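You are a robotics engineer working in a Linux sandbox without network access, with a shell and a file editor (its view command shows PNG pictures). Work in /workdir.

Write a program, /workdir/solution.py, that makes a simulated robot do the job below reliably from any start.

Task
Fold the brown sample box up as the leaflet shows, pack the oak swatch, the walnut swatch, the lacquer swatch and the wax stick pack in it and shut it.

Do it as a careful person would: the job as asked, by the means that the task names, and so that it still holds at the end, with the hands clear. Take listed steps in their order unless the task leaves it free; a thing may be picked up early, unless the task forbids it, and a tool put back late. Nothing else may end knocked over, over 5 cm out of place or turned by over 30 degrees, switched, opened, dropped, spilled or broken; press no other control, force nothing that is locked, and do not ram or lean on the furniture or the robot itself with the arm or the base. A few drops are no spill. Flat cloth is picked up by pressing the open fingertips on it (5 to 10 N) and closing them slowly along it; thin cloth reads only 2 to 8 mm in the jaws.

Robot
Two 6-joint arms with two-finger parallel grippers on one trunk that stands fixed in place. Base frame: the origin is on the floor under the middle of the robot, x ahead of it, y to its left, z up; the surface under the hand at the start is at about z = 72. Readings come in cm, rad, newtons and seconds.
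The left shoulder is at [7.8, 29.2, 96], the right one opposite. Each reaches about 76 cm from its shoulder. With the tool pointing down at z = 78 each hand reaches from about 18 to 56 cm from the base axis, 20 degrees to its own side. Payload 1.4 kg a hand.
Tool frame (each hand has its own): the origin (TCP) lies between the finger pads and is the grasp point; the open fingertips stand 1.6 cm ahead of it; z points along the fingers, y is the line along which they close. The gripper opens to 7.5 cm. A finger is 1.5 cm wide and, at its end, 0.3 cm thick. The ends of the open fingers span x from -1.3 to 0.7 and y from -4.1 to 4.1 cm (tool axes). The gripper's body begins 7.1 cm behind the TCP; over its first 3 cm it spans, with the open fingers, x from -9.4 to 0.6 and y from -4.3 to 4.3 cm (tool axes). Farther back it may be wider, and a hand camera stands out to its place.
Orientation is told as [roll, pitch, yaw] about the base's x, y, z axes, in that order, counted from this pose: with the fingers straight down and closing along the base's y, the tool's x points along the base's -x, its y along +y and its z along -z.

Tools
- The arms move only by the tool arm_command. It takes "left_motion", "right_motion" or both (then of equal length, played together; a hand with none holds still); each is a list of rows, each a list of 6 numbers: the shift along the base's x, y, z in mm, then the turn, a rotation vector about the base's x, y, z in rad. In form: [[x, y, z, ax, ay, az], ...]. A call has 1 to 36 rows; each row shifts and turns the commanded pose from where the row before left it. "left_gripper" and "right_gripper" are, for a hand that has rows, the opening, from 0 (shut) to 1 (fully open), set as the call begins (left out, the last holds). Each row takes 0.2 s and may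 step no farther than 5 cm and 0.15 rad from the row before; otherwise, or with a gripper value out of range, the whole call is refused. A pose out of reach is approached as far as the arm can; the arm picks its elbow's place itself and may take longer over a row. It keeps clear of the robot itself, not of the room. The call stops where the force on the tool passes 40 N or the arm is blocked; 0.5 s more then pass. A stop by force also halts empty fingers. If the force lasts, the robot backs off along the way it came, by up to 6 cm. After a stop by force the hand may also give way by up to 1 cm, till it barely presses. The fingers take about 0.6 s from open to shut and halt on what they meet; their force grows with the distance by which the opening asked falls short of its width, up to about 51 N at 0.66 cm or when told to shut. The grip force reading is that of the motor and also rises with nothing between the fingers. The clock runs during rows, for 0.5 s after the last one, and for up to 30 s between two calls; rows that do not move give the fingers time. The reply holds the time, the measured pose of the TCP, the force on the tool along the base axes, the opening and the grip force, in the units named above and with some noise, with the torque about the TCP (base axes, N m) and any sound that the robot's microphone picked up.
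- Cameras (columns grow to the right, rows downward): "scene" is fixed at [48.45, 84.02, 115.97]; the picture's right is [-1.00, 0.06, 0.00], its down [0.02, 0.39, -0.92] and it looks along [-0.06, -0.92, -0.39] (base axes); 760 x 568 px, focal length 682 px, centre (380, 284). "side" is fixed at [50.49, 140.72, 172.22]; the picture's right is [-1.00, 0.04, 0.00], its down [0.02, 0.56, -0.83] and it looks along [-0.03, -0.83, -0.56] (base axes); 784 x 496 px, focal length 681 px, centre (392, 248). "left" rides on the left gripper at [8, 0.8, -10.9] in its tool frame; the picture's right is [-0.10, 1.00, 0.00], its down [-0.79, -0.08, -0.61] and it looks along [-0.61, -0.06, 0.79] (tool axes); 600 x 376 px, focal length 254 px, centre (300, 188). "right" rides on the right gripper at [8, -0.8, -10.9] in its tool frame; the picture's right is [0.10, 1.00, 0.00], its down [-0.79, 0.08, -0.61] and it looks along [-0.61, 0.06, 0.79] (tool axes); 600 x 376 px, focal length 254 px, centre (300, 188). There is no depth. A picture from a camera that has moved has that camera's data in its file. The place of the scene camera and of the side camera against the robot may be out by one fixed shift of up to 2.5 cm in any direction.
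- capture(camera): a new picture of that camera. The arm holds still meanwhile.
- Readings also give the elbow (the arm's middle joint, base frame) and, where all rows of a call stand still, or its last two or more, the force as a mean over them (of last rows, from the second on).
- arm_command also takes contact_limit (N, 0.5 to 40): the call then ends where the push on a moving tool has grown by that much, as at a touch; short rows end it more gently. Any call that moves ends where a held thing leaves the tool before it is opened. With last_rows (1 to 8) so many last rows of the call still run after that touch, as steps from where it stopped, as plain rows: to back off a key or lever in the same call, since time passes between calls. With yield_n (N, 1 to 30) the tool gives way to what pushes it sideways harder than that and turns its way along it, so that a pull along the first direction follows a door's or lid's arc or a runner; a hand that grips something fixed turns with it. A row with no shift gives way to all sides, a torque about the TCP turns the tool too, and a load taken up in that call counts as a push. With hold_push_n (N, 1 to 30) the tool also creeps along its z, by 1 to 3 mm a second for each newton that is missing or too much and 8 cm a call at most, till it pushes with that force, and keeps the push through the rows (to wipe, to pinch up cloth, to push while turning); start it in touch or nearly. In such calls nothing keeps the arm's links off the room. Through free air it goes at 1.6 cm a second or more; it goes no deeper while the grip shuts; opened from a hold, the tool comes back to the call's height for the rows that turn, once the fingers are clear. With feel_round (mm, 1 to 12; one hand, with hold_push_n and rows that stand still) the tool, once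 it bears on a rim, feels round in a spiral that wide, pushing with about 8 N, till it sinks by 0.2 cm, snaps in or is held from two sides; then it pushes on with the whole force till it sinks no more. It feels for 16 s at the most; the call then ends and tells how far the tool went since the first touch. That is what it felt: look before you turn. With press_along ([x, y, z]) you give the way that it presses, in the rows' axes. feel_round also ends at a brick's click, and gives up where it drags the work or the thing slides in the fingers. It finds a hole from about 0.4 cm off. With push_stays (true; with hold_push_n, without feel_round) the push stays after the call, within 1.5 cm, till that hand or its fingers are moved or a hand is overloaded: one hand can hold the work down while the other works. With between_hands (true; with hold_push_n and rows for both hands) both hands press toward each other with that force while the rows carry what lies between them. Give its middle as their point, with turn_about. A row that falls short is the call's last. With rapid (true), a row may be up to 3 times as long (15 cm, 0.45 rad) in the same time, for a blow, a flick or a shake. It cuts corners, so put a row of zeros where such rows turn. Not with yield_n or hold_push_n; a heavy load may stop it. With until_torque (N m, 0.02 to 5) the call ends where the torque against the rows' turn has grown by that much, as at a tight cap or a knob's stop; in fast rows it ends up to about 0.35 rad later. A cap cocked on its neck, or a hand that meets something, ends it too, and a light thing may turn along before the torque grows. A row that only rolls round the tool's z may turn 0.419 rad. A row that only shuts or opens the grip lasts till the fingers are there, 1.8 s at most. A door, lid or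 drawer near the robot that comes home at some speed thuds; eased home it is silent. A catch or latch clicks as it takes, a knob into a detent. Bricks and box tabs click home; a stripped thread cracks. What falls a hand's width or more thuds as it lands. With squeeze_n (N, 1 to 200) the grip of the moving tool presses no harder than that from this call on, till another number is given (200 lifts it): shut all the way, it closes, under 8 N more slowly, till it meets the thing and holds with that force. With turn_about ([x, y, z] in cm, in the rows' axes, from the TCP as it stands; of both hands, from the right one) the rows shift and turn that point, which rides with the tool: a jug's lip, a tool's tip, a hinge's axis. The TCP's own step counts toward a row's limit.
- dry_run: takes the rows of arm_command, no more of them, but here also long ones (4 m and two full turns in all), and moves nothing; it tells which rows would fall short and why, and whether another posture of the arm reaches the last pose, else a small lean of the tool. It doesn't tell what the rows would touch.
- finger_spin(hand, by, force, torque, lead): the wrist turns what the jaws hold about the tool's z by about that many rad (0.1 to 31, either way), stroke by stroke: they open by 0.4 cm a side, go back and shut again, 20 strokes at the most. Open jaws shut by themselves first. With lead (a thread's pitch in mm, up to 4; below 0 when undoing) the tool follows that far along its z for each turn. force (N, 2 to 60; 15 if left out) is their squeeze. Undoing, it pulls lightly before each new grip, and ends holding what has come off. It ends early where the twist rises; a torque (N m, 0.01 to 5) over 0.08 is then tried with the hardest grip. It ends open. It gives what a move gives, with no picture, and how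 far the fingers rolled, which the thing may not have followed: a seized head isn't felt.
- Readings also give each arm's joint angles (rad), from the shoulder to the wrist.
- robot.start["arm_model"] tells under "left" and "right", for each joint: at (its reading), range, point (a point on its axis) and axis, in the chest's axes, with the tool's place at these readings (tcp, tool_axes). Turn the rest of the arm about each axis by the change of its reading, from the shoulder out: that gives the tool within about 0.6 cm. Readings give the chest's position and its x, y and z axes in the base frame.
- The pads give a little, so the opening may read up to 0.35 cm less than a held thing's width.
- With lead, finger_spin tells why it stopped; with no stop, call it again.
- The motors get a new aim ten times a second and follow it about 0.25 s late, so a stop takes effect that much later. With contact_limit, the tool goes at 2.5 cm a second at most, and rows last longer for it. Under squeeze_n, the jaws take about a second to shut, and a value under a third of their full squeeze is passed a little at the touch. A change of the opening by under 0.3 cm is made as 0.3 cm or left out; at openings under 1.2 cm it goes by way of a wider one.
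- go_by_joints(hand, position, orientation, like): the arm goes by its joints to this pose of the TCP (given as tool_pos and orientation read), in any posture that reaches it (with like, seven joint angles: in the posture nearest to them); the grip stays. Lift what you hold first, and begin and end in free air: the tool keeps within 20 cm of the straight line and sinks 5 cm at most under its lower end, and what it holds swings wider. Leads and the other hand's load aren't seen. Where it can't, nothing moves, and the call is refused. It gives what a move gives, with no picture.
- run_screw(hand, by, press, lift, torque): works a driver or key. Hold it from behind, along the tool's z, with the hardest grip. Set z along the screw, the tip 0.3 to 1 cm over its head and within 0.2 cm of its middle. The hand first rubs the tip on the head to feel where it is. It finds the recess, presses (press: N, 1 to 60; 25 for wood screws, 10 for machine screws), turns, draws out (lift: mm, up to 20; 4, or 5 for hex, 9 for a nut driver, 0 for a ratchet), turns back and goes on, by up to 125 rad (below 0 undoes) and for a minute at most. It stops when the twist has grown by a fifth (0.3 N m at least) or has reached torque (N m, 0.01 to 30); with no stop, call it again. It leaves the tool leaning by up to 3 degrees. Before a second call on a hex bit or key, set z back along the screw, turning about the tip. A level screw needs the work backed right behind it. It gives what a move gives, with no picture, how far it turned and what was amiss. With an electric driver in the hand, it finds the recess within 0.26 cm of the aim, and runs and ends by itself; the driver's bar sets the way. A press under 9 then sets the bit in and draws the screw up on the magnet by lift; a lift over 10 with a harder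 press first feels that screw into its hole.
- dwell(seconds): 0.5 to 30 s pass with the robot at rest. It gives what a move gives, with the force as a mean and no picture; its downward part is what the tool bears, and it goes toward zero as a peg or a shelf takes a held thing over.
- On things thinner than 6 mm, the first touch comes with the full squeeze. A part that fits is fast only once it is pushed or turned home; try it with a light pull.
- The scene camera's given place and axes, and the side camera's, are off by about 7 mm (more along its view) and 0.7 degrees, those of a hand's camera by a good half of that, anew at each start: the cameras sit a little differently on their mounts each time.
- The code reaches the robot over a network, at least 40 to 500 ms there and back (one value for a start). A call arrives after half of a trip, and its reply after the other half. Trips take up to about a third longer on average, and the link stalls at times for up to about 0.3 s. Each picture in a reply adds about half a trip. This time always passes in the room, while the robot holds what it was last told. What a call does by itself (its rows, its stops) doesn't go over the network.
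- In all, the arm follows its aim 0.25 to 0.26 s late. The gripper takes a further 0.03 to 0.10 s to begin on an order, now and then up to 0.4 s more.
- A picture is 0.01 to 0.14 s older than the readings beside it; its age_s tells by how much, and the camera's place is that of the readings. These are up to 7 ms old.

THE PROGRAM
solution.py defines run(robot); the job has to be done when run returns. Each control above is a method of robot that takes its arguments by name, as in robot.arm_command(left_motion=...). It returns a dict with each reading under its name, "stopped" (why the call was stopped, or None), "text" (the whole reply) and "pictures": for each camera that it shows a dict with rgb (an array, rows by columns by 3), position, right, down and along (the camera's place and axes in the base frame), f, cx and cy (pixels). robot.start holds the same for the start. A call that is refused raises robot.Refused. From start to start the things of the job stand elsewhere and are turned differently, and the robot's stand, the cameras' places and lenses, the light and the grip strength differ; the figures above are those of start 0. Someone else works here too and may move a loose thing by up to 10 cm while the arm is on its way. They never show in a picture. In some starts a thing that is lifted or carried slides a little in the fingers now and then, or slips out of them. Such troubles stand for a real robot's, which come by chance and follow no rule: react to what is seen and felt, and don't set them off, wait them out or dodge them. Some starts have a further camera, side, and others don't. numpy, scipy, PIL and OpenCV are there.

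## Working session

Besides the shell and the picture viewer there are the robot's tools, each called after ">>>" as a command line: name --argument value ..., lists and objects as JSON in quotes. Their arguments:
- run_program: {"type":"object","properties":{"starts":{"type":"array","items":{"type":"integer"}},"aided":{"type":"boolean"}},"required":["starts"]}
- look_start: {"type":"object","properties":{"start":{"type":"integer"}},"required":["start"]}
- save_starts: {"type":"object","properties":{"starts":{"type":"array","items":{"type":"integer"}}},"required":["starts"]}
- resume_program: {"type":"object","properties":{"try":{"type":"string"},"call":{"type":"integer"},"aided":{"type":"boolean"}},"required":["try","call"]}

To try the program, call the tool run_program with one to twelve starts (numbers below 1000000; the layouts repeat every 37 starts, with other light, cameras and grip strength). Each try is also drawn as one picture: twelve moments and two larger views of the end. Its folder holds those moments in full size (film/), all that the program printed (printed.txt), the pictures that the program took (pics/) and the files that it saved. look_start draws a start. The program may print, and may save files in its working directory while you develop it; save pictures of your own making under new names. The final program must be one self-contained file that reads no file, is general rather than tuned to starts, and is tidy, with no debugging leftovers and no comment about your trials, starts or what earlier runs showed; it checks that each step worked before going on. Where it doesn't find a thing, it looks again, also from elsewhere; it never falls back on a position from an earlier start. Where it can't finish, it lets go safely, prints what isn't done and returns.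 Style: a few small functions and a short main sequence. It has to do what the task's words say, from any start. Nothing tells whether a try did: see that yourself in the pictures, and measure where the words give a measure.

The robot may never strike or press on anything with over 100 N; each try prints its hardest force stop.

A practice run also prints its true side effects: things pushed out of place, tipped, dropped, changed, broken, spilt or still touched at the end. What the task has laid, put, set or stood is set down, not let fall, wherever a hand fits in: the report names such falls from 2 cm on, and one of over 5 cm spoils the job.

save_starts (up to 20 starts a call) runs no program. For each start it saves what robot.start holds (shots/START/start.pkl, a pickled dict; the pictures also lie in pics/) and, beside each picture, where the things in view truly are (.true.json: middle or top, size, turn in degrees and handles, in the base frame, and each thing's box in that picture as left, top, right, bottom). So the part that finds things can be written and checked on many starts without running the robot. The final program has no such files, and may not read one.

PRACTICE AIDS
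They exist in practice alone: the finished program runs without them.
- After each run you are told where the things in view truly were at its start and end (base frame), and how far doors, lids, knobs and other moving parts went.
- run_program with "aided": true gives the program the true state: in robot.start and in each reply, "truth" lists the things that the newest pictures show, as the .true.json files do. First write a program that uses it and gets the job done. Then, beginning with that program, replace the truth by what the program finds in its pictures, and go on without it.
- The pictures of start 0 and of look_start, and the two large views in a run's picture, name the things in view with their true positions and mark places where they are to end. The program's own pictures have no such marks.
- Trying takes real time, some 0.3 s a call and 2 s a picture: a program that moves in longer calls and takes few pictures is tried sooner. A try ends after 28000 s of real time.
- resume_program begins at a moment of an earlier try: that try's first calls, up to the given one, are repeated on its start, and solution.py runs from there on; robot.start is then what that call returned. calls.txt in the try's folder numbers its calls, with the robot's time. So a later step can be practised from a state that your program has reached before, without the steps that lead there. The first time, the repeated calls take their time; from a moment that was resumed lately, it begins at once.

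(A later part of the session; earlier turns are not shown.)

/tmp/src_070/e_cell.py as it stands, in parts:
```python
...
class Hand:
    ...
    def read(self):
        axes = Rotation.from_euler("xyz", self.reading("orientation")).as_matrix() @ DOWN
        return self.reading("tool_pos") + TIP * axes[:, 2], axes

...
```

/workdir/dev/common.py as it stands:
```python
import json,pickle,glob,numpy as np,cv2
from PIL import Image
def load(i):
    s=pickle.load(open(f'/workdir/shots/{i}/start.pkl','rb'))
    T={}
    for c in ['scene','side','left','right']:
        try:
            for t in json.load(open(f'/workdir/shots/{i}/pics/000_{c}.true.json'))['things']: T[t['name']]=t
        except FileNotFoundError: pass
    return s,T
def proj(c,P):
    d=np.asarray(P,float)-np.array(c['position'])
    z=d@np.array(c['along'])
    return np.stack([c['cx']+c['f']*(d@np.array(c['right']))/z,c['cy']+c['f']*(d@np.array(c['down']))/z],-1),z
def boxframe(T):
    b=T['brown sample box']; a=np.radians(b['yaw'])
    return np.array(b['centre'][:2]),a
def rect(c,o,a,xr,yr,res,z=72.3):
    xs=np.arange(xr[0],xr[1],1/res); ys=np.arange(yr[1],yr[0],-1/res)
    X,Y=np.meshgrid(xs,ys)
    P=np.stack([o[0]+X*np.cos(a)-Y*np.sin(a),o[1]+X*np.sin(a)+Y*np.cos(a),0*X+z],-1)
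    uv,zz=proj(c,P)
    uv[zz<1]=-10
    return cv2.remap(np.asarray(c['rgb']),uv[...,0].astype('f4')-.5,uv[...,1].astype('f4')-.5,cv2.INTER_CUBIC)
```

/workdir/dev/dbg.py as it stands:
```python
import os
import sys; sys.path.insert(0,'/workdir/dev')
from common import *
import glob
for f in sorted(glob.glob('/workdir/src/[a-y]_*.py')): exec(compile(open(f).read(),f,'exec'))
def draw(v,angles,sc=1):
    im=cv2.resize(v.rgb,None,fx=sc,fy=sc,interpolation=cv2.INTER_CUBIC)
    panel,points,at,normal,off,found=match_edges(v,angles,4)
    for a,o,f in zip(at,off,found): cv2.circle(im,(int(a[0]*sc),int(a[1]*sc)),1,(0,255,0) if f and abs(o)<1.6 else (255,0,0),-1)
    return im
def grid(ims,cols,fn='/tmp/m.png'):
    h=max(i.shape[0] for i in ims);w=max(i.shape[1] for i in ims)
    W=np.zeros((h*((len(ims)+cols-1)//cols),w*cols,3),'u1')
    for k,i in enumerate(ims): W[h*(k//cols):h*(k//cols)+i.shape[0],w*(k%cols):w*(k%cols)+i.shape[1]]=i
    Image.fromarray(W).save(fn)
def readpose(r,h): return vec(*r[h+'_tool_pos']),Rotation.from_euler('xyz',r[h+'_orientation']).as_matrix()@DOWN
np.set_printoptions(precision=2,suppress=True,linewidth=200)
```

View /tmp/m.png

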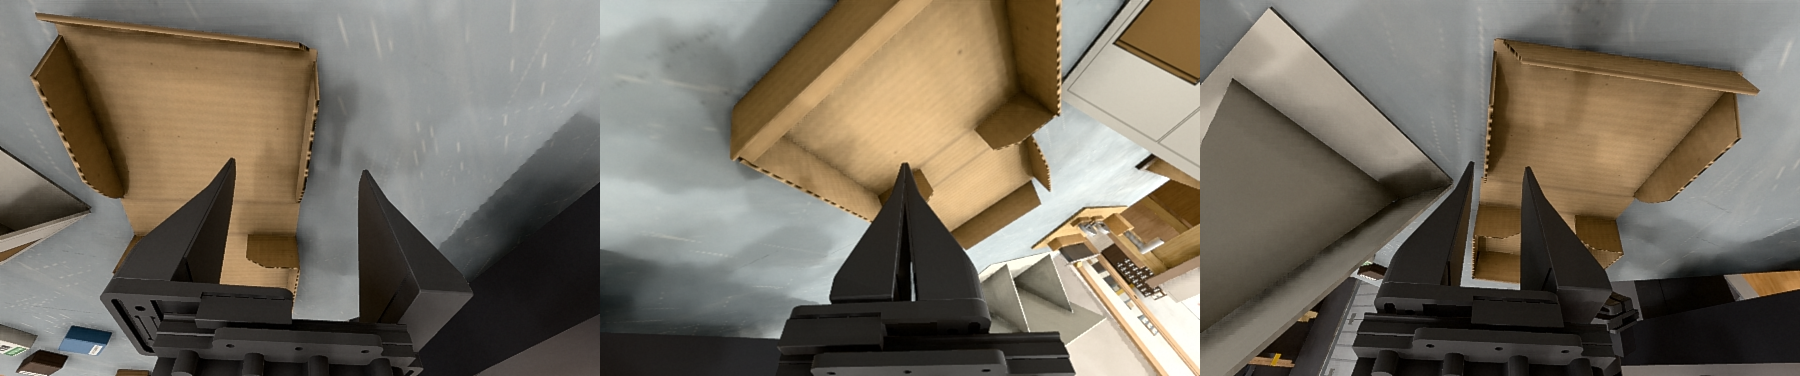

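```bash
cd /workdir; cat > dev/pix.py <<'E'
import pickle,glob,json
def pix(run):
    d='/workdir/runs/'+run; f=sorted((x for x in glob.glob(d+'/pics/*.png') if not x.split('/')[-1].startswith('000')),key=lambda x:int(x.split('/')[-1].split('_')[0]))
    n=[n for n,name,_,_ in pickle.load(open(d+'/hist.pkl','rb')) if name=='capture']
    return dict(zip(n[::-1],f[::-1])) if len(n)!=len(f) else dict(zip(n,f))
E
python3 - <<'E'
exec(open('/workdir/dev/dbg.py').read())
from pix import pix
import pickle
P=pix('070_start10'); n=[k for k in sorted(P) if 758<=k<=776]; print(len(P),[(k,P[k].split('/')[-1]) for k in n])
grid([np.array(Image.open(P[k]).convert('RGB').resize((600,376))) for k in n[:6]],3)
print(pickle.loads(pickle.load(open('runs/070_start10/cps.pkl','rb'))[764])['truth']['walnut swatch'])
E
```

```text
138 [(761, '811_left.png'), (764, '814_left.png'), (769, '819_left.png'), (770, '820_right.png'), (773, '824_left.png'), (774, '825_right.png'), (775, '826_scene.png')]
{'name': 'walnut swatch', 'centre': [63.5, 20.0, 72.9], 'size': [4.5, 5.5, 1.9], 'yaw': 147.0, 'tilt': 0, 'foot_top_z': [72.0, 73.9], 'call': 764}
```

View /tmp/m.png

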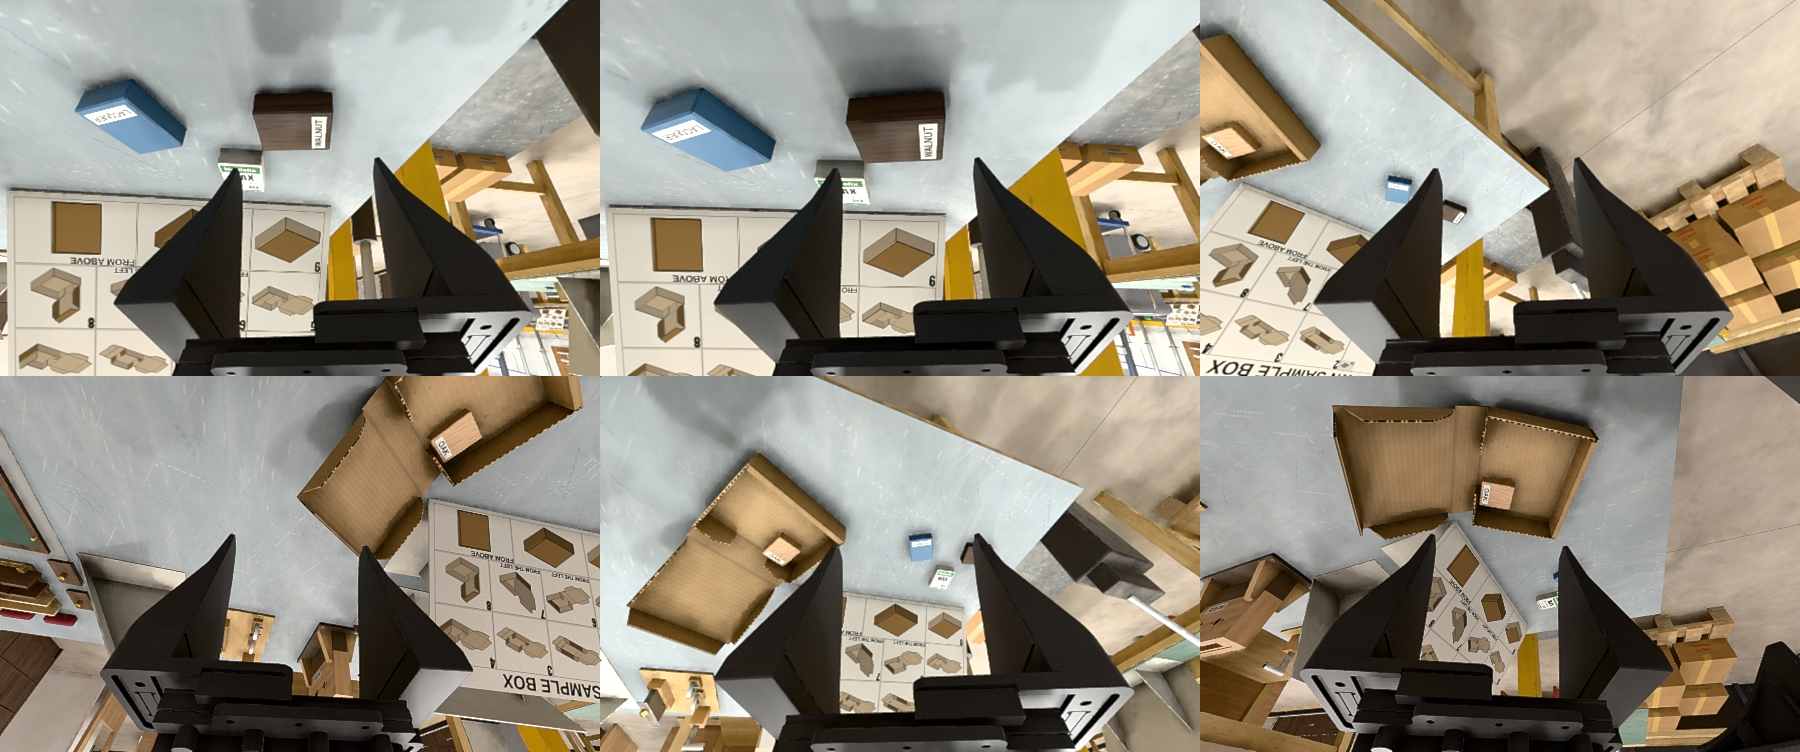

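```bash
cd /workdir; cat > dev/moved.py <<'E'
# when the items changed place, by truth
import sys,pickle,glob,re,numpy as np
for d in sorted(glob.glob('/workdir/runs/'+sys.argv[1]+'*')):
    C=pickle.load(open(d+'/cps.pkl','rb')); last={}; out=[]; log=open(d+'/log.txt').read()
    held=[(m[1],int(m[2]),int(m[3] or 9999)) for m in re.finditer(r'--- carry (\w+).*\n(?:(?!---).*\n)*?  picked (\d+).*\n(?:(?:(?!---).*\n)*?  set (\d+))?',log)]
    for n in sorted(k for k in C if k!='table'):
        T=pickle.loads(C[n])['truth']
        for k,t in T.items():
            if ('swatch' in k or 'wax' in k) and 'centre' in t:
                c=np.array(t['centre']); w=k.split()[0]
                if k in last and np.linalg.norm(c-last[k][0])>1 and not any(w==h and a-3<=n and last[k][1]<=b+2 for h,a,b in held): out.append('%s %d-%d %s>%s'%(w,last[k][1],n,last[k][0],c))
                last[k]=c,t['call']
    print(d[-2:],'carries',*['%s%d'%(h[:3],a) for h,a,b in held],'|',*out)
E
python3 dev/moved.py 070; python3 dev/moved.py 059; python3 dev/moved.py 055; W=130 dev/part 070_start6 1 70 | grep -e carry -e sight -e items -e ' set' -e FAIL
```

```text
t0 carries wax19 oak34 |
10 carries oak18 oak749 |
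12 carries |
22 carries |
29 carries lac18 oak31 |
t6 carries oak18 lac32 wax47 | walnut 24-25 [49.8 22.9 72.9]>[48.  17.5 72.9]
17 carries lac989 | oak 996-997 [ 38.5 -16.5  73.2]>[ 39.2 -18.   73.2] oak 1007-1008 [ 39.4 -17.9  73.3]>[ 38.1 -18.7  73.4] walnut 1007-1008 [ 45.1 -15.9  73.3]>[ 44.1 -17.6  73.3] wax 1007-1008 [ 44.1 -10.6  74.2]>[ 44.  -12.3  74.2] oak 1035-1036 [ 38.1 -18.5  73.2]>[ 37.1 -14.   73.2] walnut 1035-1036 [ 44.1 -17.6  73.2]>[ 43.1 -14.4  73.2] lacquer 1035-1036 [ 38.1 -13.   74.2]>[38.2 -8.6 74.2] wax 1035-1036 [ 44.  -12.2  74.2]>[44.2 -9.1 74.2] oak 1036-1037 [ 37.1 -14.   73.2]>[ 37.1 -12.7  73.2] lacquer 1036-1037 [38.2 -8.6 74.2]>[38.5 -7.3 74.2] oak 1037-1038 [ 37.1 -12.7  73.2]>[ 37.5 -10.3  73.2] walnut 1037-1038 [ 43.1 -13.4  73.2]>[ 43.4 -11.3  73.2] lacquer 1037-1038 [38.5 -7.3 74.2]>[39.2 -5.  74.2] wax 1037-1038 [44.4 -8.2 74.2]>[45.  -6.2 74.2] oak 1040-1041 [37.8 -9.1 73.2]>[38.6 -7.4 73.2] walnut 1040-1041 [ 43.7 -10.3  73.2]>[44.4 -8.9 73.2] lacquer 1040-1041 [39.7 -3.8 74.2]>[40.8 -1.9 73.2] wax 1040-1041 [45.5 -5.3 74.2]>[46.3 -3.8 74.1] oak 1047-1048 [38.  -6.8 73.2]>[39.  -5.6 73.2] walnut 1047-1048 [43.9 -8.2 73.2]>[45.  -6.8 73.2] lacquer 1047-1048 [40.2 -1.3 73.2]>[41.   0.  73.2] wax 1047-1048 [45.8 -3.2 74.1]>[46.6 -1.7 74.1]
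17 carries wal816 oak839 wax871 | wax 856-857 [66.4  8.3 72.9]>[64.3  8.8 72.9] wax 857-858 [64.3  8.8 72.9]>[61.5  9.5 72.9] wax 858-859 [61.5  9.5 72.9]>[58.7 10.3 72.9] wax 859-860 [58.7 10.3 72.9]>[56.  11.3 72.9]
items oak [33.7,10.7] wal [49.8,23.1] lac [47.6,4.8] wax [59.2,-1.9]
--- carry oak swatch left 90 12 1 0 [-53.32,-7.92,0.0] -151.25
  sight 12 oak swatch [0.6,0.5,0.3] -0.44
  sight 15 oak swatch [0.2,-0.1,0.3] -0.31
  set 22 l tip [-53.5,-7.7,0.4] w 4.47 g 15 F [1,0,2]  boxerr [-0.3,-0.1] -0.4
--- carry lacquer swatch left 90 12 1 0 [-29.9,-1.86,0.0] -180.18
  sight 26 lacquer swatch [0.7,0.3,0.1] -2.1
  sight 29 lacquer swatch [0.1,-0.0,0.2] 0.16
  set 36 l tip [-29.8,-1.3,1.1] w 4.47 g 10 F [1,1,4]  boxerr [-0.3,-0.1] -0.4
--- carry wax stick pack right 270 36 1 0 [36.45,17.98,0.0] -373.07
  sight 41 wax stick pack [0.3,-0.1,0.4] -0.99
  sight 43 wax stick pack [0.1,-0.1,0.4] -0.37
  set 50 r tip [36.5,18.6,0.4] w 3.95 g 8 F [1,-1,2]  boxerr [-0.3,-0.1] -0.4
```

```bash
cd /workdir; ls; wc src/*; cat src/a_base.py src/b_model.py
```

```text
__pycache__
cp.pkl
dev
pics
runs
shots
solution.py
src
start0
   92   277  2133 src/a_base.py
  148   991  7215 src/b_model.py
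  198  1393 10826 src/c_view.py
  222  1492 11608 src/c_wfind.py
  115   963  6505 src/d_kin.py
  299  1711 14776 src/e_cell.py
   74   349  3149 src/e_survey.py
  536  3143 25206 src/f_fold.py
  120   730  5773 src/g_lid.py
  169  1158  8557 src/h_items.py
   77   235  2227 src/i_main.py
 2050 12442 97975 total
import re
from contextlib import contextmanager, suppress
from copy import copy
from functools import cached_property, lru_cache, partial
from itertools import product

import cv2
import numpy as np
from scipy.ndimage import distance_transform_edt, gaussian_filter1d, map_coordinates
from scipy.optimize import minimize
from scipy.spatial.distance import cdist
from scipy.spatial.transform import Rotation

HANDS = ("left", "right")
DOWN = np.diag([-1.0, 1.0, -1.0])
X, Y, Z = np.eye(3)
TIP = 1.6
CARD = 0.3
TABLE = 72.0


def vec(*values):
    return np.array(values, float)


def unit(v):
    return v / np.maximum(np.linalg.norm(v, axis=-1, keepdims=True), 1e-9)


def rot(v):
    angle = float(np.sqrt(v[0] ** 2 + v[1] ** 2 + v[2] ** 2))
    if angle < 1e-12:
        return np.eye(3)
    k = np.array([[0, -v[2], v[1]], [v[2], 0, -v[0]], [-v[1], v[0], 0]]) / angle
    return np.eye(3) + np.sin(angle) * k + (1 - np.cos(angle)) * k @ k


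def rotvec(matrix):
    return Rotation.from_matrix(matrix).as_rotvec()


def turn_z(degrees):
    return rot([0, 0, np.radians(degrees)])


def heading(degrees):
    return vec(np.cos(np.radians(degrees)), np.sin(np.radians(degrees)), 0)


def bearing(v):
    return np.degrees(np.arctan2(v[1], v[0]))


def wrap(degrees, period=360):
    return (degrees + period / 2) % period - period / 2


def ramp(values, none, full):
    return np.clip((values - none) / (full - none), 0, 1)


def tool_axes(back, camera):
    """The tool's axes when its body lies toward `back` of the fingertips and its camera toward `camera`."""
    z = -unit(back)
    x = unit(camera - (camera @ z) * z)
    return np.array([x, np.cross(z, x), z]).T


def leaning(toward, degrees):
    return np.cos(np.radians(degrees)) * Z + np.sin(np.radians(degrees)) * toward


class Failed(Exception):
    """A step did not work."""


class Slipped(Failed):
    """What the fingers held has left them."""


class FellShort(Failed):
    """An arm did not reach a pose on its way."""


class Lost(Failed):
    """A thing is not seen where it should be."""


class Moved(Failed):
    """An item was found in a new place."""


# ---- The box: panels in the flat blank's frame (cm; x to its right, y to the lid) ----

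def mirrored(half):
    return half + [(-x, y) for x, y in half[::-1]]


def make_panels():
    """name: (parent, point on the hinge, outward direction, outline)."""
    panels = {
        "floor": (None, (0, 0), (0, 1), mirrored([(8.65, -7.66), (8.65, 7.66)])),
        "front": ("floor", (0, -7.66), (0, -1), mirrored([(8.75, -12.36), (8.75, -7.66)])),
        "top": ("front", (0, -12.36), (0, -1), mirrored([(8.35, -13.04), (8.35, -12.36)])),
        "inner": ("top", (0, -13.04), (0, -1), mirrored([
            (3.0, -17.55), (3.15, -17.85), (6.3, -17.85), (6.45, -17.55), (8.02, -17.55), (8.35, -13.04)])),
        "back": ("floor", (0, 7.66), (0, 1), mirrored([(8.5, 7.66), (8.5, 12.38)])),
        "lid": ("back", (0, 12.38), (0, 1), mirrored([(8.15, 12.38), (8.15, 26.65)])),
        "tuck": ("lid", (0, 26.65), (0, 1), mirrored([(7.75, 26.65), (6.55, 30.6)]))}
    for tag, s in (("R", 1), ("L", -1)):
        for name, parent, point, out, outline in (
                ("side", "floor", (8.65, 0), (1, 0), [(8.65, -7.33), (13.35, -7.33), (13.35, 7.33), (8.65, 7.33)]),
                ("fear", "side" + tag, (11, -7.33), (0, -1),
                 [(8.95, -13.3), (12.05, -13.3), (13.17, -11.4), (13.17, -7.33), (8.95, -7.33)]),
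                ("bear", "side" + tag, (11, 7.33), (0, 1),
                 [(8.95, 7.33), (13.17, 7.33), (13.17, 10.85), (12.05, 12.75), (8.95, 12.75)]),
                ("wing", "lid", (8.15, 19.5), (1, 0),
                 [(8.15, 13.0), (9.15, 13.3), (10.1, 14.05), (11.1, 15.35), (12.08, 17.05), (12.08, 24.5), (8.15, 25.95)])):
            panels[name + tag] = (parent, (s * point[0], point[1]), (s * out[0], out[1]),
                                  [(s * x, y) for x, y in outline][::s])
    return {name: (parent, vec(*point, CARD / 2), vec(*out, 0), np.array(outline, float))
            for name, (parent, point, out, outline) in panels.items()}


PANELS = make_panels()
NAMES = list(PANELS)
HINGES = [name for name in NAMES[1:] if name != "top"]
SLOTS = [np.array([(s * 2.9, -7.28), (s * 2.9, -6.76), (s * 6.6, -6.76), (s * 6.6, -7.28)][::s]) for s in (1, -1)]


def panel_frames(angles):
    """Each panel's turn and shift in the box frame, for hinge angles in degrees.

    The inner wall's angle is shared between the two creases of the wall's top.
    """
    frames = {"floor": (np.eye(3), np.zeros(3))}
    angles = {**angles, "top": angles["inner"] / 2, "inner": angles["inner"] / 2}
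    for name in NAMES[1:]:
        parent, point, out, _ = PANELS[name]
        turn, shift = frames[parent]
        fold = rot(vec(out[1], -out[0], 0) * np.radians(angles[name]))
        frames[name] = (turn @ fold, shift + turn @ (point - fold @ point))
    return frames


def inside(outline, points):
    x, y = points[..., 0, None], points[..., 1, None]
    a, b = outline, np.roll(outline, -1, 0)
    rise = np.where(a[:, 1] == b[:, 1], 1e-9, b[:, 1] - a[:, 1])
    crossed = ((a[:, 1] > y) != (b[:, 1] > y)) & (x < a[:, 0] + (y - a[:, 1]) * (b[:, 0] - a[:, 0]) / rise)
    return crossed.sum(-1) % 2 == 1


def make_rim():
    """Points along all panel edges: panel, place, outward normal, and whether the edge is a cut."""
    rim = []
    loops = [(i, PANELS[name][3]) for i, name in enumerate(NAMES)] + [(0, slot) for slot in SLOTS]
    for index, outline in loops:
        for a, b in zip(outline, np.roll(outline, -1, 0)):
            length = np.linalg.norm(b - a)
            if length < 0.9:
                continue
            normal = vec(b[1] - a[1], a[0] - b[0]) / length
            for t in np.linspace(0.35 / length, 1 - 0.35 / length, int(length * 2)):
                point = a + t * (b - a)
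                joined = any(inside(p[3], point + 0.05 * normal) for i, p in enumerate(PANELS.values()) if i != index)
                rim.append((index, *point, CARD / 2, *normal, 0, not joined))
    rim = np.array(rim)
    return rim[:, 0].astype(int), rim[:, 1:4], rim[:, 4:7], rim[:, 7] > 0


RIM_PANEL, RIM_POINT, RIM_NORMAL, RIM_CUT = make_rim()


def make_grid():
    """Points all over each panel."""
    grid = np.mgrid[-13.3:13.4:0.7, -17.8:30.6:0.7, CARD / 2:CARD].reshape(3, -1).T
    return {name: np.r_[grid[inside(PANELS[name][3], grid)], RIM_POINT[RIM_PANEL == i]] for i, name in enumerate(NAMES)}


GRID = make_grid()


def card_points(angles, without=()):
    frames = panel_frames(angles)
    return np.concatenate([GRID[name] @ frames[name][0].T + frames[name][1] for name in NAMES if name not in without])


def card_depths(frames, eye, points):
    """For each panel, where the rays from the eye through the points meet it (1 is at the point)."""
    depths = np.full((len(NAMES), len(points)), np.inf)
    for i, name in enumerate(NAMES):
        turn, shift = frames[name]
        start, ray = (eye - shift) @ turn, (points - eye) @ turn
        face = CARD if start[2] > CARD / 2 else 0.0
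        t = (face - start[2]) / np.where(ray[:, 2] == 0, 1e-9, ray[:, 2])
        spot = start + t[:, None] * ray
        hit = (t > 0) & inside(PANELS[name][3], spot)
        if i == 0:
            hit &= ~(inside(SLOTS[0], spot) | inside(SLOTS[1], spot))
        depths[i, hit] = t[hit]
    return depths


def visible_edges(angles, eye):
    """Places where, seen from the eye, the card borders on the background or shows its flutes before other card.

    Returns the panels, the points, the edges' directions, directions that lead off the card, and which are flutes.
    """
    frames = panel_frames(angles)
    turns = np.array([frames[name][0] for name in NAMES])[RIM_PANEL]
    shifts = np.array([frames[name][1] for name in NAMES])[RIM_PANEL]
    middle = np.einsum("nij,nj->ni", turns, RIM_POINT) + shifts
    out, up = np.einsum("nij,nj->ni", turns, RIM_NORMAL), turns[:, :, 2]
    along, view, reach = np.cross(up, out), unit(eye - middle), np.linalg.norm(eye - middle, axis=1)
    across = unit(np.cross(along, view))
    across *= np.sign((across * out).sum(1))[:, None]
    cut = RIM_CUT * CARD * (view * out).sum(1) / reach
    outer = middle + CARD / 2 * np.where(RIM_CUT[:, None], up * (np.sign((up * across).sum(1)) * np.where(cut > 0.004, 0.4, 1))[:, None], across)
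    own = RIM_PANEL[None] == np.arange(len(NAMES))[:, None]
    shown = np.where(own, np.inf, card_depths(frames, eye, middle - across * 0.1)).min(0) > 1 - 0.25 / reach
    behind = np.where(own & (RIM_PANEL > 0), np.inf, card_depths(frames, eye, outer + across * 0.2)).min(0)
    rim = shown & np.isinf(behind) & ((cut > 0.004) | (np.abs((view * up).sum(1)) > 0.1))
    flutes = shown & (np.abs(RIM_NORMAL[:, 0]) > 0.5) & (behind > 1) & (cut > np.where(np.isinf(behind), 0.009, 0.004))
    both = np.r_[np.flatnonzero(rim), np.flatnonzero(flutes)]
    return RIM_PANEL[both], np.r_[outer[rim], middle[flutes]], along[both], across[both], np.arange(len(both)) >= rim.sum()


def carried_by(hinge):
    """Which panels turn with a hinge."""
    moved = {hinge}
    for name in NAMES:
        if PANELS[name][0] in moved:
            moved.add(name)
    return np.array([name in moved for name in NAMES])


CARRIED = {hinge: carried_by(hinge) for hinge in HINGES}
```

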